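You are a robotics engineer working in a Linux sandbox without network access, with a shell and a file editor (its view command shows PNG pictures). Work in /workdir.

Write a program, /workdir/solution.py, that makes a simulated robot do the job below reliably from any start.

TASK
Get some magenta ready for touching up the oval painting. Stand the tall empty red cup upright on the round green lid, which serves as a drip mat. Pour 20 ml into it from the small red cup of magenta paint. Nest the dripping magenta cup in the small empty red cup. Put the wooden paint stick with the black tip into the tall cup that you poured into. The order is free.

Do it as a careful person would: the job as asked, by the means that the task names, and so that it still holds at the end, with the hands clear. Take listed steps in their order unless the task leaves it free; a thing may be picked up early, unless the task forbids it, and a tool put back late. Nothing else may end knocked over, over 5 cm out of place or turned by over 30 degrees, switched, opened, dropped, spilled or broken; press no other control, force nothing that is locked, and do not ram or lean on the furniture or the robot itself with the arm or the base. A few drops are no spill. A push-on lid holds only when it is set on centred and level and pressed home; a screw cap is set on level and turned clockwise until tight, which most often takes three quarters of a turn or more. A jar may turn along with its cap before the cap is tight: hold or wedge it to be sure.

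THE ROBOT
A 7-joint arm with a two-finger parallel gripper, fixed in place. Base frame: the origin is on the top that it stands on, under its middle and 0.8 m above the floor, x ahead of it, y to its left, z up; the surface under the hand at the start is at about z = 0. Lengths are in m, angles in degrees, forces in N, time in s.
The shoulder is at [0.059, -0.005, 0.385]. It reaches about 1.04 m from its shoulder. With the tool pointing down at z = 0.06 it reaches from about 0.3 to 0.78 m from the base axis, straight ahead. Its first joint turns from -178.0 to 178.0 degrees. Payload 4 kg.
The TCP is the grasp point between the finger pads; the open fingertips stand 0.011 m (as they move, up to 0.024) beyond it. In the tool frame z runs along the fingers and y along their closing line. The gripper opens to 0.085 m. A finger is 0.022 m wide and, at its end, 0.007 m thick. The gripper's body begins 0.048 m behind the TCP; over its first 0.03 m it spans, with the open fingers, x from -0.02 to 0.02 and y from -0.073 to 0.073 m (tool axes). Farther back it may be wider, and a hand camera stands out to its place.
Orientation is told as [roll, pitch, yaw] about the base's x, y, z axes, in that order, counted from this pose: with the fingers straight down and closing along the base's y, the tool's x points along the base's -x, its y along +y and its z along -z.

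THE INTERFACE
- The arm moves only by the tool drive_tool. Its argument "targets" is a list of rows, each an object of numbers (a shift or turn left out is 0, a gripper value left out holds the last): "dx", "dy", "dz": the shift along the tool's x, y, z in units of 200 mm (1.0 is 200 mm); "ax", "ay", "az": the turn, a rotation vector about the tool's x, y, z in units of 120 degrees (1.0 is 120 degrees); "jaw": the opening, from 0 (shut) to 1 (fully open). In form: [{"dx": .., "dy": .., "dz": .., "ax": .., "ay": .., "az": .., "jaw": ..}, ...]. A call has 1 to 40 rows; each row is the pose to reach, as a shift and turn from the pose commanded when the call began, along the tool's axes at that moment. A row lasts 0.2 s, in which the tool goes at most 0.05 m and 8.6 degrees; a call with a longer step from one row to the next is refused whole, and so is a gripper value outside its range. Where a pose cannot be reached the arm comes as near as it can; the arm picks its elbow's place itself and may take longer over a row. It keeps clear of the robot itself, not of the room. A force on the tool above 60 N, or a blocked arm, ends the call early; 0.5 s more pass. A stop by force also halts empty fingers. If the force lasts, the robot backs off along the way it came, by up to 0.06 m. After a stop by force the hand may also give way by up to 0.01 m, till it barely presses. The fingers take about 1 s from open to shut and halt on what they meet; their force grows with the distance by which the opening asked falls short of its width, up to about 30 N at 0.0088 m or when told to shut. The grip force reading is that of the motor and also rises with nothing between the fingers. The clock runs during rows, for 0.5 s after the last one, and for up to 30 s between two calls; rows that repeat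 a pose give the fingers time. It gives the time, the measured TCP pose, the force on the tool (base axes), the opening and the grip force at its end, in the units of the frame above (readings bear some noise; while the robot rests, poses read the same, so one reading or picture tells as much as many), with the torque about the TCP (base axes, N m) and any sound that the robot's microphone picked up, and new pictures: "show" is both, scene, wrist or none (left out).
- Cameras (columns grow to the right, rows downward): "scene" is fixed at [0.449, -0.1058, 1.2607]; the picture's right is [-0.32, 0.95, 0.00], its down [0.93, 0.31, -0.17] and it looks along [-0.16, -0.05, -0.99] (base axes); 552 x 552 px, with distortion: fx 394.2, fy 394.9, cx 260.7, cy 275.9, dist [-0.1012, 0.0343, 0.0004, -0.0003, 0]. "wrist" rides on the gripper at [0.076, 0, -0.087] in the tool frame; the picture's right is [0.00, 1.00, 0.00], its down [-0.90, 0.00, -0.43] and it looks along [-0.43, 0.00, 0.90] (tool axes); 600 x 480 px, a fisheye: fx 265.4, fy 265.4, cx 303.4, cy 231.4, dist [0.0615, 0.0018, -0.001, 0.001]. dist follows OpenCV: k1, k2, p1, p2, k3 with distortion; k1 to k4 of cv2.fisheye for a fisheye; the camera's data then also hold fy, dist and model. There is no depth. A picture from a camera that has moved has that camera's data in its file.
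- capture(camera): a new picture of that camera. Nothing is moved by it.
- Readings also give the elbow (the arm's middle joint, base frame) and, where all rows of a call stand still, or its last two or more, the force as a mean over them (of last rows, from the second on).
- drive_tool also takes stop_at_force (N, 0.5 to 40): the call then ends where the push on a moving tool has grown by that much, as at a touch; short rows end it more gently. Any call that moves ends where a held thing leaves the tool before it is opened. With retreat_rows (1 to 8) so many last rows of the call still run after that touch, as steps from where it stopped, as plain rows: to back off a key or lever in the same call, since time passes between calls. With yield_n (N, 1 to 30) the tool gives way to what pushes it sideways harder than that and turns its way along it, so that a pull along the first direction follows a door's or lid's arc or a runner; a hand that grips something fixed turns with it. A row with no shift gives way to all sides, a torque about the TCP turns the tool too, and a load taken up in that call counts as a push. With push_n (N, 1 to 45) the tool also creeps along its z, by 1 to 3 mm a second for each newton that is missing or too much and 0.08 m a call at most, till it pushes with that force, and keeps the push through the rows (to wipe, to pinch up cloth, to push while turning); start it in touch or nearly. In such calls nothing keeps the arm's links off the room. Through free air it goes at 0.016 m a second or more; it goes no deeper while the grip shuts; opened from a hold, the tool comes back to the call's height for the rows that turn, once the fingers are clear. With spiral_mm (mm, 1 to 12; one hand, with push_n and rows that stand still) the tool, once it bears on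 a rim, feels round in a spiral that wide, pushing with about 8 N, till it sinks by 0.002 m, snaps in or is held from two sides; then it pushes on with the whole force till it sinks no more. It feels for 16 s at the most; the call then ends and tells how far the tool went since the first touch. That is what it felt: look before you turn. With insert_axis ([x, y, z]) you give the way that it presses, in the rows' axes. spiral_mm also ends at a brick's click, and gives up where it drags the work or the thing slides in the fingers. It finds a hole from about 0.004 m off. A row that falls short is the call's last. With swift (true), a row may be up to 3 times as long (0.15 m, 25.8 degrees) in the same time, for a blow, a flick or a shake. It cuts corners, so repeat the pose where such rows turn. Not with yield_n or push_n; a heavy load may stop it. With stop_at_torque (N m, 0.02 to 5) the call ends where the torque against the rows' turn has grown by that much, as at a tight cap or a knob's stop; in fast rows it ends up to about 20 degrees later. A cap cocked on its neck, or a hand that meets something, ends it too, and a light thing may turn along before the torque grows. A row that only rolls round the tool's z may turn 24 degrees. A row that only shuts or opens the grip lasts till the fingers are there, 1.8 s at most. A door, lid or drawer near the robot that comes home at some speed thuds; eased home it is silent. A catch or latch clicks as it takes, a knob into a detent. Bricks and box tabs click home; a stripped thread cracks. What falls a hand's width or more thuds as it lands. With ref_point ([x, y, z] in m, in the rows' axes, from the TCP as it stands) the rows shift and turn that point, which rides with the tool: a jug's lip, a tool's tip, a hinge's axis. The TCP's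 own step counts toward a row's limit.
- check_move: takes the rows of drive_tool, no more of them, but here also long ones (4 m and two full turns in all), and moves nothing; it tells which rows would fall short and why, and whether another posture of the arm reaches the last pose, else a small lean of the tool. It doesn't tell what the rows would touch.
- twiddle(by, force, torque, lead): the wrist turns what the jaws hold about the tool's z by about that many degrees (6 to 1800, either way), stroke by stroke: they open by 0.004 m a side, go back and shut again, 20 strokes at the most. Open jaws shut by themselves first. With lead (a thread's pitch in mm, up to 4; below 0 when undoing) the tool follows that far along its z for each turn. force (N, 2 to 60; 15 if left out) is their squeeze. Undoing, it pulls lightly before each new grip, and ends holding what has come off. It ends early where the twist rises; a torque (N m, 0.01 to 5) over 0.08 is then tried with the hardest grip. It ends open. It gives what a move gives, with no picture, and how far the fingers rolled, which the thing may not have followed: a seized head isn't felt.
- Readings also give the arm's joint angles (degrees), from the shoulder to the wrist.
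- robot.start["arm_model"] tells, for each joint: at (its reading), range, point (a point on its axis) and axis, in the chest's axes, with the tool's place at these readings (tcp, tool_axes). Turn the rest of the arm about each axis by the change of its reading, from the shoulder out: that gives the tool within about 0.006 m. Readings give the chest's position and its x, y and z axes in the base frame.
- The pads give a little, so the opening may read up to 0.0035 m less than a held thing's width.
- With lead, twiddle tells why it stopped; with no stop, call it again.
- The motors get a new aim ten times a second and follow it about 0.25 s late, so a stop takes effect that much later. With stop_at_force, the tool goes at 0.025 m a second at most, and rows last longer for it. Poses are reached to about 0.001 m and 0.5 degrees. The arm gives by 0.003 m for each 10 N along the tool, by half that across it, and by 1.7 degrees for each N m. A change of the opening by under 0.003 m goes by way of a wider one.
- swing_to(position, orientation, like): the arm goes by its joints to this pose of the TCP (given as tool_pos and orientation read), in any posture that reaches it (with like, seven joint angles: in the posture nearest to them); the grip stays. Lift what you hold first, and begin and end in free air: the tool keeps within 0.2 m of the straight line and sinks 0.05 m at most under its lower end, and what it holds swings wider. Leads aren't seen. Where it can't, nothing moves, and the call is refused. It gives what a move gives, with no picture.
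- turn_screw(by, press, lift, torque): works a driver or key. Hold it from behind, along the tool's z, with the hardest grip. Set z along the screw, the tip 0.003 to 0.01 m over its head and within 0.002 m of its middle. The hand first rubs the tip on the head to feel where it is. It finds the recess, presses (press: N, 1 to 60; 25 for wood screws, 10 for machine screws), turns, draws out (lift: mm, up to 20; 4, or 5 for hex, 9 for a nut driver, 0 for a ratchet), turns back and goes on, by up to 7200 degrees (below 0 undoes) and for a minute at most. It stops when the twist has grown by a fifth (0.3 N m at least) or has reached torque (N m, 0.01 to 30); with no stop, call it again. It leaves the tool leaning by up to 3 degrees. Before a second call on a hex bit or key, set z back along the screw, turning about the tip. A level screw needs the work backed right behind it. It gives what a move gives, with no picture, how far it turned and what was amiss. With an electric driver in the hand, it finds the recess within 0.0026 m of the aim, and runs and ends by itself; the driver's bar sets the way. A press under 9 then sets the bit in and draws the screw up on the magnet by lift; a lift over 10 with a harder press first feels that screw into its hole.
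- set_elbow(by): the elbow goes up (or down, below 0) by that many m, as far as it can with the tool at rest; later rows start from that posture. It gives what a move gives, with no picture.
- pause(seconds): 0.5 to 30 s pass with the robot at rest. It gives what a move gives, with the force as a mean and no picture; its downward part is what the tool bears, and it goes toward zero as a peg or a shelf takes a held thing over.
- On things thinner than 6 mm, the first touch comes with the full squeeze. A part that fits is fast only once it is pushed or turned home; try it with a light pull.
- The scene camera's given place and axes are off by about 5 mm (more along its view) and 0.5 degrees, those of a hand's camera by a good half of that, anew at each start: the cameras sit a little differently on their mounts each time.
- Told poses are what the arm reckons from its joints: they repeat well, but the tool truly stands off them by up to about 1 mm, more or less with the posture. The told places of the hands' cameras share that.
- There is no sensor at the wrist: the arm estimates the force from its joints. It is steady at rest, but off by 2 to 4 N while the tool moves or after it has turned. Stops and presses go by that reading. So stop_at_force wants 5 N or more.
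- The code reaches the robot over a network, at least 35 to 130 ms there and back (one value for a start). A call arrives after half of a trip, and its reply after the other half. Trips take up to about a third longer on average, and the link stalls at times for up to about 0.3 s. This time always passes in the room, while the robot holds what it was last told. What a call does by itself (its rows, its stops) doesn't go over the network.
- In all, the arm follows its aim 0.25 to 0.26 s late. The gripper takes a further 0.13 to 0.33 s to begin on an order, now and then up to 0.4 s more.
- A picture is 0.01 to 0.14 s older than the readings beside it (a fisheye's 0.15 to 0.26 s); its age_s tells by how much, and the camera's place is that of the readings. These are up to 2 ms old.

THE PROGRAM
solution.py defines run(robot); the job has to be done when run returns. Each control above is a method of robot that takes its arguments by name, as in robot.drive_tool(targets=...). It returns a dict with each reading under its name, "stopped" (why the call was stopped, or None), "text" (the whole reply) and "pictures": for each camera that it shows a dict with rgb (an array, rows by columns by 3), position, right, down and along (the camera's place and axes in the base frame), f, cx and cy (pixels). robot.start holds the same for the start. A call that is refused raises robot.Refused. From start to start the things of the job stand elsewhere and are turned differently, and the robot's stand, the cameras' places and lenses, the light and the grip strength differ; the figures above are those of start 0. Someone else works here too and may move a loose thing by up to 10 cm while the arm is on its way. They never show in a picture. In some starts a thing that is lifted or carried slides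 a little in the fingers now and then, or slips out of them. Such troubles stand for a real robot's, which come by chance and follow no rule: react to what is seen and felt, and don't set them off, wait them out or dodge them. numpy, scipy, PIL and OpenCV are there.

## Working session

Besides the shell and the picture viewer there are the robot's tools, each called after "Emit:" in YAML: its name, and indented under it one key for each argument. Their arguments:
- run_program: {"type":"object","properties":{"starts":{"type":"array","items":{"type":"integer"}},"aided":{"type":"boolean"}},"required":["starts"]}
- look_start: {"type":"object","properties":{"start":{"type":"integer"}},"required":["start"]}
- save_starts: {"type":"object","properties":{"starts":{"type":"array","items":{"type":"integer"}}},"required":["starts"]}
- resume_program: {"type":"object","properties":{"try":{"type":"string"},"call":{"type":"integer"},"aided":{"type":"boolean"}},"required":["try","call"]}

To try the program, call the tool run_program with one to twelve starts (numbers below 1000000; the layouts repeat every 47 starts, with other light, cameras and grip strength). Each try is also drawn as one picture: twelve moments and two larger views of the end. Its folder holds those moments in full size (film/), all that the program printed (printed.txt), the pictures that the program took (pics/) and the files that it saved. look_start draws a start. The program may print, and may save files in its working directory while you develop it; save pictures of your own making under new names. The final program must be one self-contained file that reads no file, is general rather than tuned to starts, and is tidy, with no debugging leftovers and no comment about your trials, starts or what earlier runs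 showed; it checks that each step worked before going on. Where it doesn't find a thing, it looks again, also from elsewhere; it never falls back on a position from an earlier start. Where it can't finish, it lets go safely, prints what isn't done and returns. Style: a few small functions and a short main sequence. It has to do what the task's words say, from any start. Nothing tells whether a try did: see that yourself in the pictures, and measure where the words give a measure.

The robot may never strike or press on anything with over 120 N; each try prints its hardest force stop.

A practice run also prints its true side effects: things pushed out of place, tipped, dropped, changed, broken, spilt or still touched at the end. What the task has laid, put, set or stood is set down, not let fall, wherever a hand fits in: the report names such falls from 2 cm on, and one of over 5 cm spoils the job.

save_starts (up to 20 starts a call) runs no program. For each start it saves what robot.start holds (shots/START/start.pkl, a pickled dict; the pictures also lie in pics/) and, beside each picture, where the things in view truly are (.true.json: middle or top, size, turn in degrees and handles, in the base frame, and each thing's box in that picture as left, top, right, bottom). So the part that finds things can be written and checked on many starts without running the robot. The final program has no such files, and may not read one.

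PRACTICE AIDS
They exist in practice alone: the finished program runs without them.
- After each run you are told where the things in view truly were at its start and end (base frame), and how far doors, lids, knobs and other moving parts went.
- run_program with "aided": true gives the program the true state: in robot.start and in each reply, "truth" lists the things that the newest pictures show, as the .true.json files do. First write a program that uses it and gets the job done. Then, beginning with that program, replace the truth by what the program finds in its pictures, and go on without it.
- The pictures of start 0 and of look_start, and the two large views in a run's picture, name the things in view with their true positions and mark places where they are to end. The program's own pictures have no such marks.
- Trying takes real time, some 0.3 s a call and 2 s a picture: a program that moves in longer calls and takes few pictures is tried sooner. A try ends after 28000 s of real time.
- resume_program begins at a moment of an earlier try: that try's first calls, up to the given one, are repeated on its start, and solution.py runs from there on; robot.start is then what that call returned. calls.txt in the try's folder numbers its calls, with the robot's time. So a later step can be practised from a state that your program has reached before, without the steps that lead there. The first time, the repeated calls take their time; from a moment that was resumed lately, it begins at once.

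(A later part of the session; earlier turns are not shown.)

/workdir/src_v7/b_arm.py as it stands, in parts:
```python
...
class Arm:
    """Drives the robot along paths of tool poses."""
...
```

```bash
cd /workdir && cat src/a_geometry.py src/b_arm.py src/c_view.py
```

```text
"""Stand the tall cup on the lid, pour 20 ml of magenta into it, nest the magenta cup, add the stick.

Poses are 4x4 matrices in the base frame, lengths are in metres and angles in degrees.
"""
from collections import namedtuple
from dataclasses import dataclass

import cv2
import numpy as np
from numpy.linalg import inv, norm
from scipy import ndimage, optimize, spatial
from scipy.spatial.transform import Rotation

SHOULDER = np.array([0.06, 0.0, 0.385])
UPPER_ARM, FOREARM, HAND_LENGTH = 0.4208, 0.3143, 0.31
MAX_GAP = 0.085


class Trouble(Exception):
    """A step did not go as planned; the message says how."""


class Lost(Trouble):
    """The thing is not in the fingers."""


class Stuck(Trouble):
    """The step cannot go on from the present grip, or with the thing lying as it does."""


# ---------------------------------------------------------------- poses

def shift(x=0.0, y=0.0, z=0.0):
    x, y, z = np.broadcast_arrays(x, y, z)
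    pose = np.tile(np.eye(4), x.shape + (1, 1))
    pose[..., :3, 3] = np.stack([x, y, z], -1)
    return pose


def twist(vector):
    """The turn by a rotation vector."""
    vector = np.asarray(vector, float)
    pose = shift(np.zeros(vector.shape[:-1]))
    turns = Rotation.from_rotvec(vector.reshape(-1, 3), degrees=True)
    pose[..., :3, :3] = turns.as_matrix().reshape(vector.shape + (3,))
    return pose


def yaw(angle):
    return twist(np.multiply.outer(angle, [0, 0, 1]))


def pitch(angle):
    """Tips the z axis toward the x axis."""
    return twist(np.multiply.outer(angle, [0, 1, 0]))


def lean(angle):
    """The hand pointing down with its camera toward +x, the fingers leaning that way by angle."""
    return pitch(-np.asarray(angle)) @ np.diag([1.0, -1, -1, 1])


def place(pose):
    return pose[..., :3, 3]


def turn_of(pose):
    vectors = Rotation.from_matrix(pose[..., :3, :3].reshape(-1, 3, 3)).as_rotvec(degrees=True)
    return vectors.reshape(pose.shape[:-2] + (3,))


def apply(pose, points):
    return points @ np.swapaxes(pose[..., :3, :3], -1, -2) + place(pose)[..., None, :]


def bearing(vector):
    return np.degrees(np.arctan2(vector[..., 1], vector[..., 0]))


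def wrap(angle):
    return (angle + 180) % 360 - 180


def heading(pose):
    """Where the camera's side of the hand faces."""
    return bearing(pose[..., :3, 1]) + 90


def ring(radius, z=0.0, count=36):
    angle = np.linspace(0, 2 * np.pi, count, endpoint=False)
    x, y, z = np.broadcast_arrays(np.multiply.outer(radius, np.cos(angle)),
                                  np.multiply.outer(radius, np.sin(angle)), np.asarray(z)[..., None])
    return np.stack([x, y, z], -1)


def blend(a, b, part):
    part = np.asarray(part)[..., None]
    pose = a @ twist(part * turn_of(inv(a) @ b))
    pose[..., :3, 3] = place(a) + part * (place(b) - place(a))
    return pose


def resample(path, parts):
    """The poses at these parts (0 to 1) of a path's length."""
    marks = np.r_[0, np.cumsum(row_counts(path))]
    index = np.interp(parts * marks[-1], marks, np.arange(len(path)))
    leg = np.minimum(index.astype(int), len(path) - 2)
    return blend(path[leg], path[leg + 1], index - leg)


def densify(path, rows=0.4):
    """The path's own poses and enough between them to test it for collisions."""
    path = np.asarray(path)
    count = int(row_counts(path).sum() / rows) + 2
    return np.concatenate([path, resample(path, np.linspace(0, 1, count))])


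def row_counts(path):
    """How many rows each leg of a path takes at full speed."""
    legs = inv(path[:-1]) @ path[1:]
    return np.maximum(norm(place(legs), axis=-1) / 0.048, norm(turn_of(legs), axis=-1) / 8.3) + 1e-6


# ---------------------------------------------------------------- the arm

def arm_posture(pose):
    """Wrist and elbow for this tool pose with the elbow up, and the wrist's bend."""
    wrist = place(pose) - HAND_LENGTH * pose[..., :3, 2]
    span = norm(wrist - SHOULDER, axis=-1, keepdims=True)
    along = (wrist - SHOULDER) / span
    up = [0, 0, 1] - along[..., 2:] * along
    part = (UPPER_ARM ** 2 - FOREARM ** 2 + span ** 2) / (2 * span)
    rise = np.sqrt(np.maximum(UPPER_ARM ** 2 - part ** 2, 0))
    elbow = SHOULDER + part * along + rise * up / norm(up, axis=-1, keepdims=True)
    cosine = np.sum((wrist - elbow) * pose[..., :3, 2], -1) / norm(wrist - elbow, axis=-1)
    return wrist, elbow, np.degrees(np.arccos(np.clip(cosine, -1, 1)))


def swivel(pose):
    """How far the camera is turned from facing away from the shoulder."""
    return wrap(heading(pose) - bearing(arm_posture(pose)[0] - SHOULDER))


def joint_strain(pose):
    """0 where elbow and wrist have ample room, 1 where one of them comes to its end."""
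    wrist, _, bend = arm_posture(pose)
    span = norm(wrist - SHOULDER, axis=-1)
    return np.max([(span - 0.68) / 0.053, (0.31 - span) / 0.055, (bend - 90) / 23], axis=0).clip(min=0)


def within_reach(pose):
    """The pose, moved toward or away from the shoulder if a joint would be near its end."""
    out = (place(pose) - SHOULDER) * [1, 1, 0]
    steps = np.maximum(np.arange(-40, 40) * 0.008, min(0.18 - norm(out), 0))
    options = shift(*np.outer(out / norm(out), steps)) @ pose
    return options[np.argmin(np.maximum(joint_strain(options), 0.6) + np.abs(steps))]


def swing(start, goal, height):
    """A path round the shoulder from above the start to above the goal, nowhere lower than the height."""
    part = np.linspace(0, 1, 16)
    ends = np.array([start, goal])
    offsets = place(ends) - SHOULDER
    radius = np.interp(part, [0, 1], norm(offsets[:, :2], axis=1))
    angle = np.radians(np.interp(part, [0, 1], bearing(offsets)))
    facing = bearing(offsets) + wrap(heading(ends) - bearing(offsets))
    attitudes = yaw(-facing) @ shift(*-place(ends).T) @ ends
    z = np.maximum(np.interp(part, [0, 1], place(ends)[:, 2]), height)
    spots = shift(SHOULDER[0] + radius * np.cos(angle), SHOULDER[1] + radius * np.sin(angle), z)
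    poses = spots @ yaw(np.interp(part, [0, 1], facing)) @ blend(*attitudes, part)
    return np.array([within_reach(pose) for pose in poses])


def arc(start, goal, height):
    over = swing(start, goal, height)
    climb = np.linspace(0, 1, 6)
    return np.concatenate([blend(start, over[0], climb[:-1]), over, blend(over[-1], goal, climb[1:])])


class Arm:
    """Drives the robot along paths of tool poses."""

    def __init__(self, robot):
        self.robot = robot
        self.note(robot.start)

    def note(self, reply):
        self.reply = reply
        self.gap = reply["finger_gap"]
        self.pose = shift(*reply["tool_pos"])
        turn = Rotation.from_euler("xyz", reply["orientation"], degrees=True)
        self.pose[:3, :3] = turn.as_matrix() @ np.diag([-1, 1, -1])

    def rows(self, path):
        steps = inv(self.pose) @ path
        turns = turn_of(steps)
        for before, turn in zip(turns, turns[1:]):
            if norm(turn - before) > 180:
                turn *= 1 - 360 / norm(turn)  # goes on past half a turn instead of jumping back
        values = np.c_[place(steps) / 0.2, turns / 120]
        return [dict(zip(("dx", "dy", "dz", "ax", "ay", "az"), row)) for row in values.tolist()]

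    def can_follow(self, path):
        path = np.array([self.pose, *path])
        count = int(np.clip(row_counts(path).sum() / 1.5, 2, 40))
        try:
            reply = self.robot.check_move(targets=self.rows(resample(path, np.linspace(0, 1, count + 1)[1:])))
        except self.robot.Refused:
            return False
        return "fall short" not in reply["text"]

    def follow(self, path, speed=1.0, **options):
        """Moves through the poses, easing in and out; says whether a force limit ended the move."""
        path = np.array([self.pose, *path])
        length = row_counts(path).sum()
        legs = int(np.ceil(length / min(28 * speed, 19)))
        count = int(np.ceil(length / legs / speed / 0.8)) + 1
        pace = np.minimum(np.minimum(np.arange(1, count + 1), np.arange(count, 0, -1)), count / 5)
        parts = np.r_[np.cumsum(pace) / pace.sum(), 1]
        for leg in range(legs):
            poses = resample(path, (leg + parts) / legs)
            self.note(self.robot.drive_tool(targets=self.rows(poses), **options))
            stopped = self.reply["stopped"]
            if stopped and "stop_at_force" in options and "as was asked" in stopped:
                return True
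            if stopped and "left the tool" in stopped:
                raise Lost(stopped)
            error = inv(self.pose) @ poses[-1]
            if stopped or norm(place(error)) > 0.006 or norm(turn_of(error)) > 3:
                raise Trouble(stopped or "the arm fell short of its aim")
        return False

    def set_gap(self, gap):
        self.note(self.robot.drive_tool(targets=[{"jaw": min(gap / MAX_GAP, 1.0)}]))
        self.pause(1.0)

    def pause(self, seconds):
        self.note(self.robot.pause(seconds=seconds))

    def is_wound(self):
        _, shoulder, upper_arm, *_ = self.reply["joint angles"]
        return shoulder < 0 or abs(upper_arm) > 35

    def unwind(self):
        """Brings the empty hand, camera outward, into the posture that leaves the joints most room."""
        here = bearing(place(self.pose) - SHOULDER)
        for angle in np.clip([here, here + 30, here - 30, 0], -80, 80).tolist():
            position = place(shift(*SHOULDER[:2]) @ yaw(angle) @ shift(0.46, 0, 0.37))
            try:
                return self.note(self.robot.swing_to(position=position.tolist(), orientation=[0, 0, wrap(angle + 180)],
                                                     like=[angle, 22, 0, 85, 0, 73, 0]))
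            except self.robot.Refused:
                continue


# ---------------------------------------------------------------- pictures

TABLE, WOOD, STRIP, RED, MAGENTA, GREEN, PALE, WHITE, BLACK, SEEN = (1 << bit for bit in range(10))
PAPER_RGB = np.array([168, 138, 101], np.float32)
ZOOM = 2


def hand_shape(gap):
    """Spheres (x, y, z, radius) in the tool frame that cover the hand at this opening."""
    tip = np.interp(gap, [0, 0.03, 0.06, MAX_GAP], [0.024, 0.0235, 0.019, 0.011])
    side = gap / 2
    half = [(x, side + 0.004, tip - back, 0.005) for x in (-0.006, 0.006) for back in (0.005, 0.013, 0.021)]
    half += [(0, side + 0.006, tip - 0.033, 0.012), (0, side + 0.014, tip - 0.052, 0.018),
             (0, side / 2 + 0.034, -0.068, 0.02), (0, side / 2 + 0.012, -0.066, 0.023),
             (0, 0.03, -0.085, 0.028), (0.06, 0.026, -0.151, 0.024)]
    middle = [(0, 0, -0.075, 0.027), (-0.042, 0, -0.1, 0.022), (0.08, 0, -0.1, 0.021), (0.05, 0, -0.115, 0.02)]
    middle += [(0, 0, z, 0.04) for z in (-0.115, -0.15, -0.19, -0.23)] + [(0, 0, -0.275, 0.05), (0, 0, -0.31, 0.055)]
    return np.array(half + [(x, -y, z, radius) for x, y, z, radius in half] + middle)


def balanced(rgb, paper):
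    """The picture with its colours scaled so that the table paper is PAPER_RGB, and the paper's own colour."""
    rgb = cv2.GaussianBlur(rgb.astype(np.float32), (0, 0), 0.7)
    hue, saturation, value = cv2.split(cv2.cvtColor(rgb, cv2.COLOR_RGB2HSV))
    brown = (hue > 15) & (hue < 50) & (saturation > 0.25) & (saturation < 0.65) & (value > 70)
    if brown.mean() > 0.03:
        paper = np.median(rgb[brown], axis=0)
    overexposed = rgb[..., 0] > 250
    rgb *= PAPER_RGB / paper
    rgb[overexposed, 0] = np.maximum(rgb[overexposed, 0], 1.1 * rgb[overexposed, 1])
    return rgb, paper


def colour_classes(rgb, strip_width):
    hue, saturation, value = cv2.split(cv2.cvtColor(rgb, cv2.COLOR_RGB2HSV))

    def tinted(middle, spread, weakest, strongest, darkest):
        return ((np.abs(wrap(hue - middle)) < spread) & (saturation > weakest)
                & (saturation <= strongest) & (value > darkest))

    table = tinted(34, 13, 0.26, 0.62, 40).astype(np.uint8)
    blue = rgb[..., 2].clip(max=255).astype(np.uint8)
    bright_strip = blue > 1.3 * cv2.morphologyEx(blue, cv2.MORPH_OPEN, np.ones((strip_width,) * 2, np.uint8))
    classes = {TABLE: cv2.erode(table, np.ones((5, 5), np.uint8)),
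               WOOD: tinted(34, 14, 0.15, 0.28, 130),
               STRIP: bright_strip & (saturation < 0.36) & (value > 140),
               RED: tinted(6, 13, 0.58, 1, 25),
               MAGENTA: tinted(330, 21, 0.2, 1, 45),
               GREEN: tinted(145, 30, 0.22, 1, 30),
               PALE: (saturation <= 0.2) & (value > 42),
               WHITE: (saturation <= 0.2) & (value > 110),
               BLACK: (value < 80) & (saturation < 0.35)}
    return sum(mask.astype(np.uint16) * np.uint16(bit) for bit, mask in classes.items())


class View:
    """A picture of the wrist camera, its pixels sorted into colour classes."""

    def __init__(self, picture, hand, gap, paper, mount):
        self.hand = hand
        self.lens = {key: picture[key] for key in ("f", "fy", "cx", "cy", "dist")}
        self.pose = shift(*picture["position"])
        self.pose[:3, :3] = np.transpose([picture[axis] for axis in ("right", "down", "along")])
        self.pose = self.pose @ mount
        self.rgb, self.paper = balanced(picture["rgb"], paper)
        strip_width = int(ZOOM * self.lens["f"] * 0.026 / max(place(self.pose)[2], 0.1))
        self.classes = colour_classes(cv2.resize(self.rgb, None, fx=ZOOM, fy=ZOOM), strip_width)
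        seen = self.free_pixels(hand, gap)
        self.classes = np.where(seen, self.classes | SEEN, 0).astype(np.uint16)

    def free_pixels(self, hand, gap):
        """The part of the picture that shows neither the hand nor the lens's dark border."""
        free = np.zeros(self.classes.shape, np.uint8)
        scale = 1.15 * ZOOM * self.lens["f"]
        cv2.circle(free, (int(ZOOM * self.lens["cx"]), int(ZOOM * self.lens["cy"])), int(scale), 1, -1)
        spheres = hand_shape(gap)
        spheres = spheres[spheres[:, 2] > -0.09]
        centres = apply(hand, spheres[:, :3])
        sizes = scale * np.arcsin(spheres[:, 3] / norm(centres - place(self.pose), axis=1))
        for centre, size in zip(ZOOM * self.pixels(centres), sizes):
            cv2.circle(free, tuple(centre.astype(int).tolist()), int(size), 0, -1)
        side = np.array([(x, 0.47 * gap, z) for x, z in ((0.011, 0.024), (-0.011, 0.024), (-0.011, -0.02))])
        slot = apply(hand, np.r_[side, side[::-1] * [1, -1, 1]])
        cv2.fillPoly(free, [(ZOOM * self.pixels(slot)).astype(np.int32)], 1)
        free[[0, -1]] = free[:, [0, -1]] = 0
        return free > 0

    def pixels(self, points):
        x, y, z = np.moveaxis((points - place(self.pose)) @ self.pose[:3, :3], -1, 0)
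        off_axis = np.hypot(x, y) + 1e-9
        angle = np.arctan2(off_axis, z)
        bent = np.polyval([*self.lens["dist"][3::-1], 1], np.minimum(angle, 1.5) ** 2) * angle / off_axis
        return np.stack([self.lens["f"] * x * bent + self.lens["cx"], self.lens["fy"] * y * bent + self.lens["cy"]], -1)

    def hide(self, points):
        """Leaves out the part of the picture that a body with these points covers."""
        hull = cv2.convexHull((ZOOM * self.pixels(points)).astype(np.int32))
        cv2.fillConvexPoly(self.classes, hull, 0)
        cv2.polylines(self.classes, [hull], True, 0, 6 * ZOOM)

    def classes_at(self, points):
        index = np.clip((self.pixels(points) + 0.5) * ZOOM, 0, np.array(self.classes.shape[::-1]) - 1).astype(int)
        return self.classes[index[..., 1], index[..., 0]]

    def colours_at(self, points):
        """The colours at a two-dimensional array of points."""
        return cv2.remap(self.rgb, self.pixels(points).astype(np.float32), None, cv2.INTER_LINEAR)


def table_grid(step, z=0.0):
    """Points all over the part of the room that the arm can reach."""
    x, y = np.meshgrid(np.arange(-0.3, 1.2, step), np.arange(-1.0, 1.0, step), indexing="ij")
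    return np.stack([x, y, np.full_like(x, z)], -1)


def paper_marks(views):
    """Pairs of views, each with the places where both of them put the same marks on the table paper."""
    grid = table_grid(0.002)
    maps = []
    for view in views:
        grey = view.colours_at(grid).mean(axis=-1)
        detail = cv2.GaussianBlur(grey, (0, 0), 0.8) - cv2.GaussianBlur(grey, (0, 0), 5)
        paper = cv2.blur((view.classes_at(grid) & TABLE > 0).astype(np.float32), (15, 15)) > 0.85
        maps.append((view, np.clip(128 + 4 * detail, 0, 255).astype(np.uint8), paper))
    for index, (first, image, paper) in enumerate(maps):
        for second, other, other_paper in maps[:index]:
            corners = cv2.goodFeaturesToTrack(image, 40, 0.05, 12, mask=(paper & other_paper).astype(np.uint8))
            if corners is None:
                continue
            there, found, misfit = cv2.calcOpticalFlowPyrLK(image, other, corners, None, winSize=(15, 15), maxLevel=1)
            good = (found[:, 0] > 0) & (misfit[:, 0] < 12) & (norm(there - corners, axis=-1)[:, 0] < 8)
            yield [(view, grid[0, 0] + 0.002 * spots[good, 0] @ [[0, 1, 0], [1, 0, 0]])
                   for view, spots in ((first, corners), (second, there))]


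def mount_error(views):
    """How the camera truly sits against its told pose, found by making the views agree on the table."""
    pairs = [[(view.pose, apply(inv(view.pose), marks)) for view, marks in pair] for pair in paper_marks(views)]

    def correction(values):
        return shift(*0.003 * values[:3]) @ twist(0.3 * values[3:])

    def on_table(camera, sights):
        rays = sights @ camera[:3, :3].T
        return place(camera)[:2] - rays[:, :2] * place(camera)[2] / rays[:, 2:]

    def misfits(values):
        fix = correction(values)
        gaps = [on_table(a @ fix, a_sights) - on_table(b @ fix, b_sights) for (a, a_sights), (b, b_sights) in pairs]
        return np.concatenate([values / 2, *(gap.ravel() / 0.001 for gap in gaps)])

    rough = optimize.least_squares(misfits, np.zeros(6), loss="soft_l1").x
    return correction(optimize.least_squares(misfits, rough, loss="cauchy").x)
```

```bash
cd /workdir && cat src/d_find.py src/e_map.py src/f_bench.py
```

```text
# ---------------------------------------------------------------- finding things

Patch = namedtuple("Patch", "points classes wanted enough")

PAINTING_AXES = np.array([0.1935, 0.125])
STICK_TIP, STICK_END = 0.012, -0.138
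CRADLE_HEIGHT = 0.051  # where the pads' edges close round the tall cup
EDGE_STEPS = (0.001, 0.002, 0.0035)


@dataclass(eq=False)
class Thing:
    """A thing's frame is at its foot; the stick's lies in the black tip, with x pointing out of that end."""
    name: str
    radius: float
    height: float
    body: np.ndarray
    signs: list  # what shows it whichever way it is turned
    outline: list
    flank: tuple = ()  # what shows only from the side
    angles: range = range(1)
    open_gap: float = 0.0
    hold_gap: float = 0.0
    sag: float = 0.0  # how far it may sink in the fingers when it is lifted
    marks: np.ndarray = None  # lines of points across a pattern on it that shows while it is held
    gloss: int = 1  # highlights narrower than so many points are no part of the pattern
    firmness: float = 0.0  # how unlikely it is to turn a little in the fingers
    play: tuple = (0.01, 7)  # the shift and turn in the fingers that do not call for a new plan
    axis: tuple = (0, 0, 1)


def edge_patches(outline, classes, inside=True):
    """The classes are seen on one side of outline(margin) and not on the other."""
    return [Patch(np.concatenate([outline(side * step) for step in EDGE_STEPS]), classes, (side < 0) == inside, 1)
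            for side in (-1, 1)]


def red_cup(name, radius, foot, height, rim, signs, **grasp):
    """The signs are rings on the cup's mouth: (share of its radius, classes, share of the ring that shows them)."""
    body = ring(np.r_[foot / 2, np.linspace(foot, radius, 5)], np.r_[0, np.linspace(0, height, 5)], 16).reshape(-1, 3)
    signs = [Patch(ring(share * radius, height, 9), classes, True, enough) for share, classes, enough in signs]
    glare = 0.0017 if rim == PALE else 0.0003  # a white rim looks this much wider than it is
    outline = edge_patches(lambda margin: ring(radius + glare + margin, height), rim)
    flank = (Patch(ring(0.8 * foot, 0.2 * height, 5), RED, True, 0.04),)
    return Thing(name, radius, height, body, signs, outline, flank, **grasp)


def stick_outline(margin):
    half = 0.009 + margin
    sides = [(x, y, 0.002) for x in np.linspace(STICK_END + 0.012, 0, 14) for y in (-half, half)]
    ends = [(x, y, 0.002) for x in (STICK_END - margin, STICK_TIP + margin) for y in (-0.002, 0, 0.002)]
    return np.array(sides + ends)


def painting_outline(margin, z=0.064, count=60):
    return ring(1.0, z, count) * [*(PAINTING_AXES + margin), 1]


TALL = red_cup("tall cup", 0.036, 0.024, 0.085, PALE, [(0.4, PALE | MAGENTA | WOOD, 0.8), (0.8, WHITE | WOOD, 0.6)],
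               open_gap=0.082, hold_gap=0.0645, sag=0.018)
SPARE = red_cup("small empty cup", 0.024, 0.016, 0.048, PALE, [(0.4, PALE, 0.8)], open_gap=0.064, hold_gap=0.0415)
PAINT = red_cup("magenta cup", 0.024, 0.016, 0.048, PALE | MAGENTA, [(0.4, MAGENTA, 0.8)],
                open_gap=0.064, hold_gap=0.0405, firmness=0.008, play=(0.005, 2.5),
                marks=ring(np.arange(0.019, 0.0281, 0.0005), 0.048, 60))
LID = Thing("green lid", 0.0445, 0.01, ring(np.linspace(0.01, 0.0445, 4), 0.01, 24).reshape(-1, 3),
            signs=[Patch(ring(radius, 0.01, 5), GREEN, True, 0.9) for radius in (0.015, 0.033)],
            outline=edge_patches(lambda margin: ring(0.0445 + 1.5 * margin, 0.01), GREEN))
STICK = Thing("paint stick", 0.009, 0.002, stick_outline(0),
              signs=[Patch(ring(0.003, 0.002, 4), BLACK, True, 0.5),
                     Patch(ring(0.022, 0.002, 8), TABLE | WOOD, True, 0.6)],
              outline=[Patch(place(shift(np.linspace(STICK_END + 0.01, -0.04, 7), 0, 0.002)), STRIP, True, 0.9),
                       *edge_patches(stick_outline, STRIP | BLACK | PALE)],
              angles=range(0, 360, 5), open_gap=0.032, hold_gap=0.0166, axis=(1, 0, 0),
              gloss=4, firmness=0.002, play=(0.035, 15),
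              marks=place(shift(np.arange(-0.03, 0.008, 0.001)[:, None], np.linspace(-0.006, 0.006, 13), 0.002)))
UPTURNED_STICK = [Patch(ring(0.003, 0.002, 4), STRIP, True, 0.9), *STICK.signs[1:]]  # its underside bears no paint
PAINTING = Thing("painting", 0.125, 0.066,
                 np.concatenate([painting_outline(0, 0.06, 240)]
                                + [painting_outline(-inset, 0.066, 240) for inset in np.arange(0, 0.125, 0.006)]),
                 signs=[Patch(ring(radius, 0.066, 8), TABLE | WOOD | PALE, False, 0.7) for radius in (0.05, 0.1)],
                 outline=edge_patches(lambda margin: painting_outline(2.5 * margin), TABLE | WOOD, inside=False),
                 angles=range(0, 180, 10))


def over_painting(points, painting, margin=0.0):
    local = (points[..., :2] - place(painting)[:2]) @ painting[:2, :2]
    return norm(local / (PAINTING_AXES + margin), axis=-1) < 1


def agreement(views, patches, poses, painting=None, floor=0.0):
    """How well (0 to 1) the views, the steep ones most, bear out a thing at each pose."""
    scores = np.ones(len(poses))
    for patch in patches:
        alive = np.flatnonzero(scores > floor)
        points = apply(poses[alive], patch.points)
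        seen_share, right_share = np.full(len(alive), 0.001 * len(views)), 0
        for view in views:
            camera = place(view.pose)
            classes = view.classes_at(points)
            seen = classes & SEEN > 0
            if painting is not None:
                part = (camera[2] - PAINTING.height) / (camera[2] - points[..., 2:])
                seen &= (part[..., 0] > 1) | ~over_painting(camera + part * (points - camera), painting, 0.003)
            sight = camera - place(poses)[alive]
            weight = (sight[:, 2] / norm(sight, axis=1)) ** 4
            seen_share += weight * seen.mean(axis=1)
            right_share += weight * (seen & ((classes & patch.classes > 0) == patch.wanted)).mean(axis=1)
        scores[alive] *= np.minimum(right_share / seen_share / patch.enough, 1)
    return scores


def best_near(score, pose, spread):
    """The pose near this one that scores best, and its score; spread is the doubt in its shift and turn."""
    random = np.random.default_rng(0)
    mean, scatter = np.zeros(6), np.diag(np.square(spread))
    for _ in range(8):
        trials = random.multivariate_normal(mean, scatter, 15 * np.count_nonzero(spread) ** 2)
        best = trials[np.argsort(score(pose @ shift(*trials.T[:3]) @ twist(trials[:, 3:])))[-len(trials) // 7:]]
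        mean, scatter = best.mean(axis=0), 0.15 * scatter + np.cov(best.T)
    pose = pose @ shift(*mean[:3]) @ twist(mean[3:])
    return pose, score(pose[None])[0]


def refine(views, patches, pose, spread, painting=None):
    return best_near(lambda poses: agreement(views, patches, poses, painting), pose, spread)


def search(views, thing, signs, spots, painting=None):
    """The best pose for a thing that shows the signs at about one of the spots, and its score."""
    poses = shift(*spots.T)
    poses = poses[agreement(views, signs, poses, painting, floor=0.4) > 0.4]
    poses = (poses[:, None] @ yaw(list(thing.angles))).reshape(-1, 4, 4)
    scores = agreement(views, signs + thing.outline, poses, painting, floor=0.15)
    spread = [0.004, 0.004, 0, 0, 0, 3 * (len(thing.angles) > 1)]
    fits = [(None, 0.0)]
    while len(fits) < 4 and len(poses) and scores.max() > 0.4 * fits[-1][1]:
        best = poses[scores.argmax()]
        fits.append(refine(views, signs + thing.outline, best, spread, painting))
        scores[norm(place(poses) - place(best), axis=1) < 0.04] = 0
    return max(fits, key=lambda fit: fit[1])


def pattern(view, thing, poses):
    """How the brightness changes along the marks of a thing at each pose, as unit vectors."""
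    points = apply(poses, thing.marks.reshape(-1, 3))
    green = np.log(view.colours_at(points)[..., 1] + 20).reshape(-1, *thing.marks.shape[:2])
    changes = np.diff(ndimage.grey_opening(green, (1, thing.gloss, thing.gloss)), axis=1)
    changes = (changes / np.sqrt(np.square(changes).sum(axis=1, keepdims=True) + 0.02)).reshape(len(poses), -1)
    return changes / norm(changes, axis=1, keepdims=True).clip(min=2)


def track(view, thing, known, grip):
    """The grip with which a held thing's pattern best matches the known one, and how well (0 to 1)."""
    def likeness(hands):
        return pattern(view, thing, hands @ inv(grip)) @ known

    def likeness_unturned(hands):
        return likeness(hands) - thing.firmness * norm(turn_of(inv(hand) @ hands), axis=1) ** 2

    hand, play = view.hand, [0.001, 0.001, 0.001, 1, 1, 1]
    steady = best_near(likeness_unturned, hand, play)
    slides = shift(*np.outer(np.arange(-0.016, 0.0161, 0.002), thing.axis @ grip[:3, :3]).T)
    slips = (pitch(np.arange(-32, 33, 2))[:, None] @ slides).reshape(-1, 4, 4)
    slipped = np.concatenate([hand @ shift(y=side) @ slips for side in (-0.0012, 0, 0.0012)])
    moved = best_near(likeness, slipped[likeness(slipped).argmax()], play)
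    fitted, score = moved if moved[1] > steady[1] + 0.08 else steady
    return grip @ inv(fitted) @ hand, score


def track_cradled(view, grip):
    """The grip after the least swing that takes the tall cup's mouth off its red wall, and how well the mouth shows."""
    swings = shift(z=CRADLE_HEIGHT) @ pitch(np.arange(0, 80, 5)) @ shift(z=-CRADLE_HEIGHT)
    poses = view.hand @ inv(grip) @ swings @ shift(z=-TALL.sag)
    mouth = ring(np.array([0.02, 0.033]), TALL.height, 18).reshape(-1, 3)
    red, pale = (agreement([view], [Patch(mouth, classes, True, 0.8)], poses) for classes in (RED, PALE))
    least = np.argmax(red < 0.02)
    return inv(swings[least]) @ grip, pale[least]


# ---------------------------------------------------------------- free space

class Clutter:
    """Whatever stands on the table, as the cells that no view has seen the table paper through."""

    CELL = 0.01

    def __init__(self, views):
        self.cells = table_grid(self.CELL)[:, :, None] + np.outer(np.arange(0.005, 0.27, self.CELL), [0, 0, 1])
        self.solid = np.ones(self.cells.shape[:3], bool)
        paper = sum(view.classes_at(self.cells[:, :, 0]) & TABLE for view in views) >= 2
        parts, _ = ndimage.label(ndimage.binary_opening(paper))
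        main = parts == np.bincount(parts[parts > 0]).argmax()
        table = cv2.fillConvexPoly(np.zeros(main.shape, np.uint8), cv2.convexHull(np.argwhere(main.T)), 1) > 0
        self.inner_table = ndimage.binary_erosion(table, iterations=2)
        self.outer_table = ndimage.binary_dilation(table, iterations=3)
        self.solid &= ndimage.binary_dilation(table, iterations=5)[..., None]
        for view in views:
            self.carve(view)

    def carve(self, view):
        self.solid[self.solid] = view.classes_at(self.cells[self.solid]) & TABLE == 0

    def on_table(self, points):
        index = np.round((points[..., :2] - self.cells[0, 0, 0, :2]) / self.CELL).astype(int)
        return self.outer_table[tuple(np.clip(index, 0, np.array(self.outer_table.shape) - 1).T)]

    def erase(self, is_known):
        self.solid[self.solid] = ~is_known(self.cells[self.solid])

    def surface(self):
        """The outer cells of what rises from the table, with all that may jut out from the tall pieces."""
        rising = np.logical_and.accumulate(self.solid, axis=2) & self.inner_table[..., None]
        rising = ndimage.binary_opening(rising, np.ones((2, 2, 1)))
        near_tall = ndimage.distance_transform_edt(~rising[..., 12]) <= 6
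        kept = ndimage.binary_dilation(rising, iterations=2, mask=self.solid) | (self.solid & near_tall[..., None])
        return self.cells[kept & ~ndimage.binary_erosion(kept)]


def over_stand(points):
    return (np.abs(points[..., :2] - [0.015, 0.044]) < [0.125, 0.194]).all(axis=-1)


def stand_points():
    """The robot's plate, the camera's pole and the arm's column."""
    plate = np.mgrid[-0.09:0.12:22j, -0.13:0.218:36j, 0.02:0.1:5j].reshape(3, -1).T
    pole = ring(0.03, np.arange(0.1, 1.0, 0.015), 12) + [-0.052, 0.17, 0]
    column = ring(0.05, np.arange(0.1, 0.44, 0.015), 16) + SHOULDER * [1, 1, 0]
    return np.concatenate([plate, pole.reshape(-1, 3), column.reshape(-1, 3)])


class Room:
    """Tells how much room the hand, the forearm and a held thing have along a path."""

    def __init__(self, points):
        self.tree = spatial.cKDTree(points)

    def around(self, points, ample):
        return self.tree.query(points, distance_upper_bound=ample)[0].clip(max=ample)

    def hand_gaps(self, path, gap, ample):
        """The least distance to an obstacle, up to ample, for each part of the hand and the forearm."""
        poses = densify(path)
        spheres = hand_shape(gap)
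        centres = apply(poses, spheres[:, :3])
        table = np.where(spheres[:, 3] > 0.012, centres[..., 2], 1)
        wrist, elbow, _ = arm_posture(poses)
        forearm = self.around(np.linspace(wrist, elbow, 6, axis=1)[:, 1:], ample + 0.055) - 0.055
        hand = np.minimum(self.around(centres, ample + 0.055), table) - spheres[:, 3]
        return np.c_[hand, forearm].min(axis=0).clip(max=ample)

    def load_gap(self, path, load, ample):
        """The same for a held thing, given as points in the tool frame."""
        return self.around(apply(densify(path), load), ample).min()


def strain(path):
    """0 where all joints have ample room along the whole path, 1 where one of them comes to its end."""
    poses = densify(path)
    return max(joint_strain(poses).max(), (np.abs(swivel(poses)).max() - 60) / 105)


# ---------------------------------------------------------------- looking and planning

# The way to the work and the way out are tool poses; grip is the tool's pose in the frame of the thing handled.
Move = namedtuple("Move", "anchor grip way_in way_out dislike", defaults=[0.0])
HEADINGS = np.arange(0, 360, 10)
FOUND = 0.45
WORK_ROOM, TRAVEL_ROOM = 0.03, 0.045
TARGET_ML, TOLERANCE_ML = 20.0, 4.5
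POURING_ANGLE, ML_PER_DEGREE = 60.5, 0.85  # tipped this far, the small cup keeps 15 of its 35 ml


def from_shoulder(angle, radius, z, side=0.0):
    return shift(*SHOULDER[:2]) @ yaw(angle) @ shift(radius, side, z)


def middle(thing, pose):
    return place(pose @ shift((STICK_TIP + STICK_END) / 2 if thing is STICK else 0))


def load_of(thing, grip):
    """The held thing as points in the tool frame."""
    return apply(inv(grip), np.unique(np.r_[thing.body, thing.body - [0, 0, thing.sag]], axis=0))


class Bench:
    """What the robot knows of the table, of the thing in its hand and of how far the job has come."""

    def __init__(self, arm):
        self.arm = arm
        self.paper, self.mount = PAPER_RGB, np.eye(4)
        self.clutter = None
        self.poses = {}
        self.held = self.grip = self.way_back = self.pattern = self.view_past_load = None
        self.used_grips = []
        self.handled = set()  # things known to lie where the hand left or lost them
        self.poured, self.pouring_angle = 0.0, POURING_ANGLE
        self.stick_is_in = False

    def shoot(self):
        return self.arm.robot.capture(camera="wrist")["pictures"]["wrist"], self.arm.pose, self.arm.gap

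    def develop(self, shot):
        view = View(*shot, self.paper, self.mount)
        self.paper = view.paper
        if self.clutter:
            self.clutter.carve(view)
        return view

    def look(self):
        return self.develop(self.shoot())

    def visit(self, poses, count):
        """Pictures from the first poses that the arm can reach, keeping above all clutter."""
        shots = []
        for pose in poses:
            path = arc(self.arm.pose, within_reach(pose), 0.3)
            if len(shots) < count and self.arm.can_follow(path):
                self.arm.follow(path)
                shots.append(self.shoot())
        return shots

    def sweep(self, offset=0):
        """Pictures of the whole table."""
        angles = np.array([-80, -40, 0, 40, 80]) + offset
        near = from_shoulder(angles, 0.32, 0.36) @ yaw([-30, 50, -50, 50, -10]) @ lean(0)
        far = from_shoulder(angles[::-1], 0.5, 0.36) @ lean(30)
        return self.visit([*near, *far], 10)

    def inspect(self, target, count):
        """Views of a place on the table from above, the hand being empty."""
        offset = target - SHOULDER
        radius = norm(offset[:2])
        attitude = lean(np.interp(radius, [0.35, 0.7, 0.9], [5, 25, 45]))
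        stations = [(-0.13, 0.12), (-0.13, -0.12), (-0.06, 0), (0.03, -0.1), (0.03, 0.1), (0.1, 0)]
        poses = [from_shoulder(bearing(offset), radius + out, 0.29, side) @ attitude for out, side in stations]
        return [self.develop(shot) for shot in self.visit(poses, count)]

    def survey(self):
        """Calibrates the camera, maps the clutter and finds the painting and the things of the job."""
        shots = self.sweep()
        self.mount = mount_error([self.develop(shot) for shot in shots])
        views = [self.develop(shot) for shot in shots]
        self.clutter = Clutter(views)
        for thing in (PAINTING, TALL, PAINT, SPARE, LID, STICK):
            self.search_table(thing, views)

    def search(self, thing, signs, views, spots, least_score):
        """Notes where the thing is, if it shows at one of the spots; says whether it does."""
        painting = None if thing is PAINTING else self.poses.get(PAINTING)
        if thing is SPARE and TALL in self.poses:
            spots = spots[norm((spots - place(self.poses[TALL]))[:, :2], axis=1) > TALL.radius + 0.01]
        pose, score = search(views, thing, signs, spots, painting)
        if score > least_score:
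            self.poses[thing] = pose
        return score > least_score

    def search_table(self, thing, views):
        self.handled.discard(thing)
        spots = table_grid(0.025 if thing is PAINTING else 0.008).reshape(-1, 3)
        return self.search(thing, [*thing.flank, *thing.signs], views, spots[self.clutter.on_table(spots)], FOUND / 2)

    def search_near(self, thing, views):
        """Looks for the thing as far from its last place as someone may have moved it."""
        spots = np.mgrid[-0.15:0.15:0.006, -0.15:0.15:0.006, 0:1].reshape(3, -1).T
        spots = place(self.poses[thing]) + spots[norm(spots, axis=1) < 0.15]
        if self.search(thing, thing.signs, views, spots, FOUND):
            return True
        if thing not in self.handled:
            return False
        return self.search(thing, UPTURNED_STICK, views, spots, FOUND) if thing is STICK else self.confirm(thing, views)

    def locate(self, thing, count=2):
        """Finds the thing afresh, near its last place or else anywhere on the table; returns close views of it."""
        for offset in (15, -15, None):
            views = self.inspect(middle(thing, self.poses[thing]), count) if thing in self.poses else []
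            if views and self.search_near(thing, views):
                if self.arm.is_wound():
                    self.arm.unwind()
                return views
            self.poses.pop(thing, None)
            if offset:
                self.search_table(thing, [self.develop(shot) for shot in self.sweep(offset)])
        raise Trouble(f"the {thing.name} is not to be seen")

    def confirm(self, thing, views):
        """Refines the thing's pose from close views; says whether it is still where it was."""
        spread = [0.003, 0.003, 0, 0, 0, 1.5 * (thing is STICK)]
        pose, score = refine(views, thing.outline, self.poses[thing], spread, self.poses.get(PAINTING))
        still = score > FOUND and norm(place(pose) - place(self.poses[thing])) < 0.012
        if still:
            self.poses[thing] = pose
        return still

    def held_pose(self):
        return self.arm.pose @ inv(self.grip)

    def share_in_sight(self, thing, hand):
        """How much of the thing's rim the camera would see, past the held thing, with the hand at this pose."""
        view = self.view_past_load
        rim = apply(view.hand @ inv(hand) @ self.poses[thing], ring(thing.radius, thing.height))
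        return np.mean(view.classes_at(rim) & SEEN > 0)

    def share_at_risk(self, spot):
        """How much of the place below the spot is painting or lies beyond the table's edge."""
        around = spot + ring(0.07, 0, 12)
        at_risk = ~self.clutter.on_table(around)
        if PAINTING in self.poses:
            at_risk |= over_painting(around, self.poses[PAINTING])
        return at_risk.mean()

    def stands_on(self, thing, base, tolerance):
        if thing is self.held or thing not in self.poses or base not in self.poses:
            return False
        return norm((place(self.poses[thing]) - place(self.poses[base]))[:2]) < tolerance

    def room(self, *ignored):
        """All obstacles but the held thing and the ignored ones."""
        clutter = self.clutter
        clutter.erase(over_stand)
        points = [stand_points()]
        for thing, pose in self.poses.items():
            if thing is self.held:
                continue
            body = apply(pose, thing.body)
            footprint = spatial.cKDTree(body[:, :2])
            clutter.erase(lambda cells: footprint.query(cells[:, :2], distance_upper_bound=0.014)[0] < 1)
            if thing not in ignored and thing is not LID:
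                points.append(body)
        return Room(np.concatenate(points + [clutter.surface()]))

    def gap_along(self, room, path, ample):
        """The least room, up to ample, that the hand and what it holds have along the path."""
        gap = room.hand_gaps(path, self.arm.gap, ample).min()
        return min(gap, room.load_gap(path, load_of(self.held, self.grip), ample)) if self.held else gap

    def open_spot(self, room, pose):
        """The pose, or one beside it if something hangs over the held thing there."""
        def price(spot):
            legs = [pose, spot], [shift(z=0.01) @ spot, within_reach(shift(z=0.2) @ spot)]
            crowding = sum((1 - self.gap_along(room, leg, WORK_ROOM) / WORK_ROOM) ** 2 for leg in legs)
            return crowding + 4 * norm(place(spot) - place(pose))

        spots = shift(*ring(np.array([0.03, 0.06]), 0, 8).reshape(-1, 3).T) @ pose
        return min([pose, *spots[joint_strain(spots) < 1]], key=price) if self.held else pose

    def travel(self, room, goal, then=()):
        """Goes to the goal by the lowest clear way, if the arm can do that and then go on; says whether it can."""
        arm = self.arm
        ends = self.open_spot(room, arm.pose), self.open_spot(room, goal)
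        for height in np.arange(0.1, 0.42, 0.04):
            if self.gap_along(room, swing(*ends, height), TRAVEL_ROOM) > TRAVEL_ROOM - 0.001:
                break
        way = [*arc(*ends, height), goal]
        if not arm.can_follow([*way, *then]):
            return False
        arm.follow(way, 0.55 if self.held else 1.0)
        return True

    def approach(self, ranking):
        """Brings the hand to the start of the best move that the arm can make, and returns that move."""
        room = self.room()
        for _, move in ranking[:25]:
            if self.travel(room, move.way_in[0], [*move.way_in[1:], *move.way_out]):
                self.used_grips += [] if move.grip is None else [move.grip]
                return move
        raise Stuck("the hand has no clear way there")


def cost(room, thing, move, taking=False):
    """Near 0 for a move with ample room, infinite for one that cannot be made."""
    path = np.array([*move.way_in, *move.way_out])
    effort = strain(path)
    if effort > 1:
        return np.inf
    overhead = within_reach(shift(z=0.12) @ path[0])
    gaps = room.hand_gaps([overhead, *path], thing.open_gap, WORK_ROOM)
    if move.grip is not None:
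        carried = [move.way_in[-1], *move.way_out] if taking else move.way_in
        gaps = np.r_[gaps, room.load_gap(carried, apply(inv(move.grip), thing.body), WORK_ROOM)]
    if gaps.min() < -0.006:
        return np.inf
    crowding = (1 - gaps / WORK_ROOM) ** 2
    return move.dislike + crowding.max() + 3 * crowding.mean() + 1500 * max(0.003 - gaps.min(), 0) + 0.6 * effort ** 3


def ranked(room, thing, moves, taking=False):
    costs = [cost(room, thing, move, taking) for move in moves]
    return [(costs[index], moves[index]) for index in np.argsort(costs) if np.isfinite(costs[index])]
```

```bash
cd /workdir && ls runs/060_start552 | head; sed -n 100,130p runs/060_start552/calls.txt | cut -c1-260; cat runs/060_start552/printed.txt; cat dbg.py
```

```text
calls.txt
film
film.png
pics
printed.txt
solution.py
100 160.4 s drive_tool
101 160.5 s capture
102 160.7 s check_move
103 162.7 s drive_tool
104 162.8 s capture
105 166.2 s drive_tool
106 167.8 s pause
107 168.2 s check_move
108 171.6 s drive_tool
109 171.8 s capture
110 173.4 s drive_tool
111 173.6 s capture
112 176.6 s drive_tool
113 178.0 s drive_tool
114 179.6 s pause
115 182.2 s drive_tool
116 182.4 s capture
117 183.9 s check_move
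118 189.7 s drive_tool
119 195.5 s drive_tool
120 195.6 s capture
121 197.3 s drive_tool
122 198.9 s pause
123 201.3 s drive_tool
124 202.7 s drive_tool
125 204.0 s drive_tool
126 205.7 s pause
127 211.1 s swing_to
128 211.3 s check_move
129 214.1 s drive_tool
130 214.2 s capture
stand_tall_cup: the fingertips found nothing to touch
stand_tall_cup: the tall cup is not in the fingers
stand_tall_cup: the tall cup is not to be seen
stand_tall_cup: the tall cup is not to be seen
stand_tall_cup: the tall cup is not to be seen
Not done: stand_tall_cup, pour_paint, nest_cups, add_stick


# ======================= development wrapper (not part of the final program)
import pickle, time, traceback
np.set_printoptions(precision=3, suppress=True, linewidth=200)
NAMES = {TALL: 'mixing cup', SPARE: 'spare paint cup', PAINT: 'cup of magenta paint', LID: 'tub lid', STICK: 'paint stick', PAINTING: 'oval painting'}
LOG, SHOTS, TRUTH, STATE = [], [], {}, {}
def log(*a):
    LOG.append('%6.1f ' % STATE['t'] + ' '.join(str(x) for x in a))
class Spy:
    def __init__(s, robot): s.r = robot; s.start = robot.start; s.Refused = robot.Refused; s.n = 0; s.see(robot.start)
    def see(s, r):
        STATE['t'] = r.get('t') or STATE.get('t', 0)
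        for t in r.get('truth') or []:
            o = TRUTH.get(t['name'])
            b = STATE.get('bench')
            if o and t['name'] not in ('yoghurt pot','jar lid','wet coaster','stir stick') and norm(np.subtract(o['centre'], t['centre'])) > .004 and not (b and b.held and NAMES[b.held] == t['name']): log('MOVED', t['name'], o['centre'], '->', t['centre'], 'tilt', t.get('tilt'))
            TRUTH[t['name']] = t
        for l in r['text'].split('\n'):
            if 'heard' in l or ('out of reach' in l): log('TEXT', l[:150])
    def __getattr__(s, name):
        def call(**kw):
            r = getattr(s.r, name)(**kw); s.see(r)
            if name == 'check_move' and 'fall short' in r['text']: log('  check:', r['text'][:170].replace('\n', ' '))
            if r.get('stopped'): log('  stop:', r['stopped'][:70], r['tool_pos'])
            return r
        return call
def off(thing, pose):
    t = TRUTH.get(NAMES[thing])
    if pose is None or t is None: return '-'
    c = middle(thing, pose) if thing is STICK else place(pose @ shift(z=thing.height / 2))
    return np.round(1e3 * (c - t['centre']), 1)[:2 if thing is PAINTING else 3], t.get('tilt')
def wrapfn(owner, name, after):
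    get = (lambda: owner[name]) if isinstance(owner, dict) else (lambda: getattr(owner, name))
    f = get()
    def g(*a, **k):
        t = time.time()
        try: r = f(*a, **k)
        except Trouble as e:
            log(name, 'TROUBLE', e); raise
        after(r, *a, dt=time.time() - t, **k); return r
    g.__name__ = name
    owner.__setitem__(name, g) if isinstance(owner, dict) else setattr(owner, name, g)
def a_shoot(r, b, dt):
    STATE['bench'] = b
    SHOTS.append(dict(r[0], pose=r[1], gap=r[2], tag='', t=STATE['t'], truth=dict(TRUTH), held=b.held and b.held.name, grip=b.grip, mount=b.mount, poses={t.name: p.copy() for t, p in b.poses.items()}))
wrapfn(Bench, 'shoot', a_shoot)
wrapfn(globals(), 'search', lambda r, v, th, *a, dt: log('search', th.name, 'pic', len(SHOTS) - 1, '%.2f' % r[1], off(th, r[0])))
wrapfn(Bench, 'survey', lambda r, b, dt: log('mount', place(b.mount) * 1e3, turn_of(b.mount), 'real %.0fs' % dt))
def a_confirm(r, b, th, v, dt):
    log('confirm', th.name, 'pic', len(SHOTS) - 1, r, '%.2f' % agreement(v, th.outline, b.poses[th][None], b.poses.get(PAINTING))[0], off(th, b.poses[th]))
wrapfn(Bench, 'confirm', a_confirm)
def a_approach(r, b, ranking, dt):
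    k = [m is r for _, m in ranking].index(True); p = r.way_in[-1]
    log('approach #%d/%d cost %.2f' % (k, len(ranking), ranking[k][0]), 'swivel %.0f tilt %.0f' % (swivel(p), np.degrees(np.arctan2(p[2, 0], -p[2, 2]))), 'q', np.round(b.arm.reply['joint angles']).astype(int), 'spin' if r.grip is not None and r.grip[1, 1] > .5 else '')
wrapfn(Bench, 'approach', a_approach)
def a_hold(r, b, v, dt):
    log('hold', b.held.name, 'pic', len(SHOTS) - 1, 'gap', b.arm.gap, STATE.pop('track', ''), 'err', off(b.held, b.held_pose()), 'nom %.0f' % np.degrees(np.arccos(min(b.held_pose()[2, 2], 1))), '' if r else 'SLID')
def a_track(r, v, th, known, grip, dt):
    ch = inv(grip) @ r[0]; STATE['track'] = 'track %.2f %s %s' % (r[1], np.round(place(ch) * 1e3, 1), np.round(turn_of(ch), 1))
    if r[1] < .55: log(STATE['track'])
G = globals()
wrapfn(G, 'check_hold', a_hold)
wrapfn(G, 'track', a_track)
wrapfn(G, 'grasp', lambda r, b, th, *a, dt: log('took', th.name, b.arm.gap, b.arm.reply['gripper_force'], 'real %.0fs' % dt))
wrapfn(G, 'slide', lambda r, b, th, spot, travel, dt: log('slid', th.name, travel))
wrapfn(G, 'release', lambda r, b, p, dt: log('released'))
wrapfn(G, 'paint_volume', lambda r, *a, dt: log('volume pic', len(SHOTS) - 1, r))
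wrapfn(G, 'stick_shows', lambda r, *a, dt: log('stick shows', r))
wrapfn(Arm, 'unwind', lambda r, a, dt: log('unwind'))
_pause = Arm.pause
def pause(a, seconds):
    _pause(a, seconds)
    if seconds > 5:
        STATE['bench'].shoot(); log('tipped', TRUTH['cup of magenta paint']['tilt'])
Arm.pause = pause
_run = run
def run(robot):
    t = time.time()
    try: _run(Spy(robot))
    except Exception: print(traceback.format_exc()[-900:]); log(traceback.format_exc())
    finally:
        log('real %.0fs' % (time.time() - t))
        open('log.txt', 'w').write('\n'.join(LOG) + '\n')
        pickle.dump((SHOTS, TRUTH), open('pics.pkl', 'wb'))
def a_open(r, b, room, pose, dt):
    if r is not pose: log('sidestep', np.round(place(r) - place(pose), 3), 'at', np.round(place(pose), 3), '%.1fs' % dt)
wrapfn(Bench, 'open_spot', a_open)
wrapfn(G, 'track_cradled', lambda r, v, grip, dt: STATE.__setitem__('track', 'cradle %.2f swing %.0f' % (r[1], norm(turn_of(inv(grip) @ r[0])))))
```

```bash
cd /workdir && cat > probe.py <<'EOF'


# probe
_r = run
def run(robot):
    np.set_printoptions(precision=3, suppress=True)
    arm = Arm(robot)
    print(robot.start["text"][:600])
    r = robot.capture(camera="wrist")
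    for t in r.get("truth") or []:
        if t["name"] == "mixing cup": print(t)
    r = robot.capture(camera="scene")
    for t in r.get("truth") or []:
        if t["name"] == "mixing cup": print(t)
EOF
./build.sh probe.py; cat build.sh; ls runs/060_start552/pics | tail -30 | head -5; ls runs/060_start552/film
```

```text
#!/bin/sh
# build.sh [extra files]: solution.py = src/*.py + extras
cd /workdir && cat src/*.py "$@" > solution.py && python3 -c "import solution"
395_wrist.json
395_wrist.png
398_wrist.json
398_wrist.png
401_wrist.json
00_0s.png
01_31s.png
02_64s.png
03_91s.png
04_123s.png
05_158s.png
06_190s.png
07_239s.png
08_301s.png
09_382s.png
10_455s.png
11_560s.png
```

Emit:
resume_program:
  try: "060_start552"
  call: 119
  aided: true

```text
start 552: the program ran to its end; ended at 196 s after 2 calls; force stops 0; side effects: cup mix tipped; cup mix is still touched; picture: runs/062_start552/film.png
truly, at the start (base frame, m): mixing cup middle [0.465, -0.803, 0.043], turned -56.0 degrees; tub lid middle [0.144, -0.269, 0.005], turned 147.0 degrees; cup of magenta paint middle [0.413, -0.35, 0.024], turned -29.0 degrees; spare paint cup middle [0.072, -0.38, 0.024], turned 132.0 degrees; paint stick middle [-0.014, -0.588, 0.001], turned 20.0 degrees; cup of purple paint middle [0.295, -0.48, 0.024], turned -159.0 degrees; cup of black paint middle [0.185, -0.495, 0.043], turned -90.0 degrees; cup of yellow paint middle [0.385, -0.475, 0.024], turned -160.0 degrees; oval painting middle [0.272, -0.118, 0.063], turned -105.0 degrees; yoghurt pot middle [0.472, -0.217, 0.03], turned 53.0 degrees; sponge middle [0.524, -0.489, 0.016]
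truly, at the end (base frame, m): mixing cup middle [0.049, -0.561, 0.201], turned 101.0 degrees; tub lid middle [0.164, -0.349, 0.005], turned 147.0 degrees; cup of magenta paint middle [0.413, -0.35, 0.024], turned -29.0 degrees; spare paint cup middle [0.072, -0.38, 0.024], turned 132.0 degrees; paint stick middle [-0.014, -0.588, 0.001], turned 20.0 degrees; cup of black paint middle [0.185, -0.495, 0.043], turned -90.0 degrees; kitchen scale tare button middle [0.154, -0.725, 0.019], slid to -0.0 (shut 0.0, open 0.002); kitchen scale middle [0.24, -0.67, 0.009], turned -90.0 degrees; cup of purple paint middle [0.295, -0.48, 0.024], turned -159.0 degrees; dial middle [0.18, -0.84, 0.048], turned to 0.0 degrees (shut 0.0, open 355.0); kitchen timer middle [0.18, -0.84, 0.017], turned -80.0 degrees; small spray bottle trigger middle [0.299, -0.85, 0.18], turned to -0.0 degrees (shut 0.0, open 20.0); cup of yellow paint middle [0.385, -0.475, 0.024], turned -160.0 degrees; small spray bottle middle [0.33, -0.85, 0.112], turned 0.0 degrees
truly, parts that move: blower switch slides from 0 (shut) to 9 (open) mm: 0 at the start, 0 to 0 on the way, 0 at the end; spinner knob turns from 0 (shut) to 90 (open) degrees: 0 at the start, 0 to 0 on the way, 0 at the end; kitchen scale tare button slides from 0 (shut) to 2 (open) mm: -0 at the start, -0 to -0 on the way, -0 at the end; small spray bottle trigger turns from 0 (shut) to 20 (open) degrees: -0 at the start, -0 to -0 on the way, -0 at the end; spinner platter turns from 0 (shut) to 360 (open) degrees: 0 at the start, 0 to 0 on the way, 0 at the end; medium pump slides from 0 (shut) to 13 (open) mm: -0 at the start, -0 to -0 on the way, -0 at the end; dial turns from 0 (shut) to 355 (open) degrees: 0 at the start, 0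 to 0 on the way, 0 at the end
t: 195.5
tool_pos: [0.0646, -0.5581, 0.2106]
orientation: [0.4, 49.8, -179.6]
wrist_force: [-0.7, 1.2, 0.6]
torque: [0.28, -0.29, -0.25]
finger_gap: 0.0653
gripper_force: 1.7
joint angles: [-137.7, 74.8, -63.6, 68.7, 12.2, 68.4, 95.8]
elbow: [-0.2448, -0.266, 0.5009]
joints allow a turn about the tool's z of: [310.0, -100.0]
chest position: [0.0001, -0.0, 0.3846]
chest axes: [[1.0, 0.0, 0.0], [0.0, 1.0, 0.0], [0.0, 0.0, 1.0]]
{'name': 'mixing cup', 'centre': [0.049, -0.561, 0.201], 'size': [0.072, 0.068, 0.085], 'yaw': 101.0, 'tilt': 95, 'foot_top_z': [0.148, 0.254]}
{'name': 'mixing cup', 'centre': [0.049, -0.561, 0.201], 'size': [0.072, 0.068, 0.085], 'yaw': 101.0, 'tilt': 95, 'foot_top_z': [0.148, 0.254]}
```

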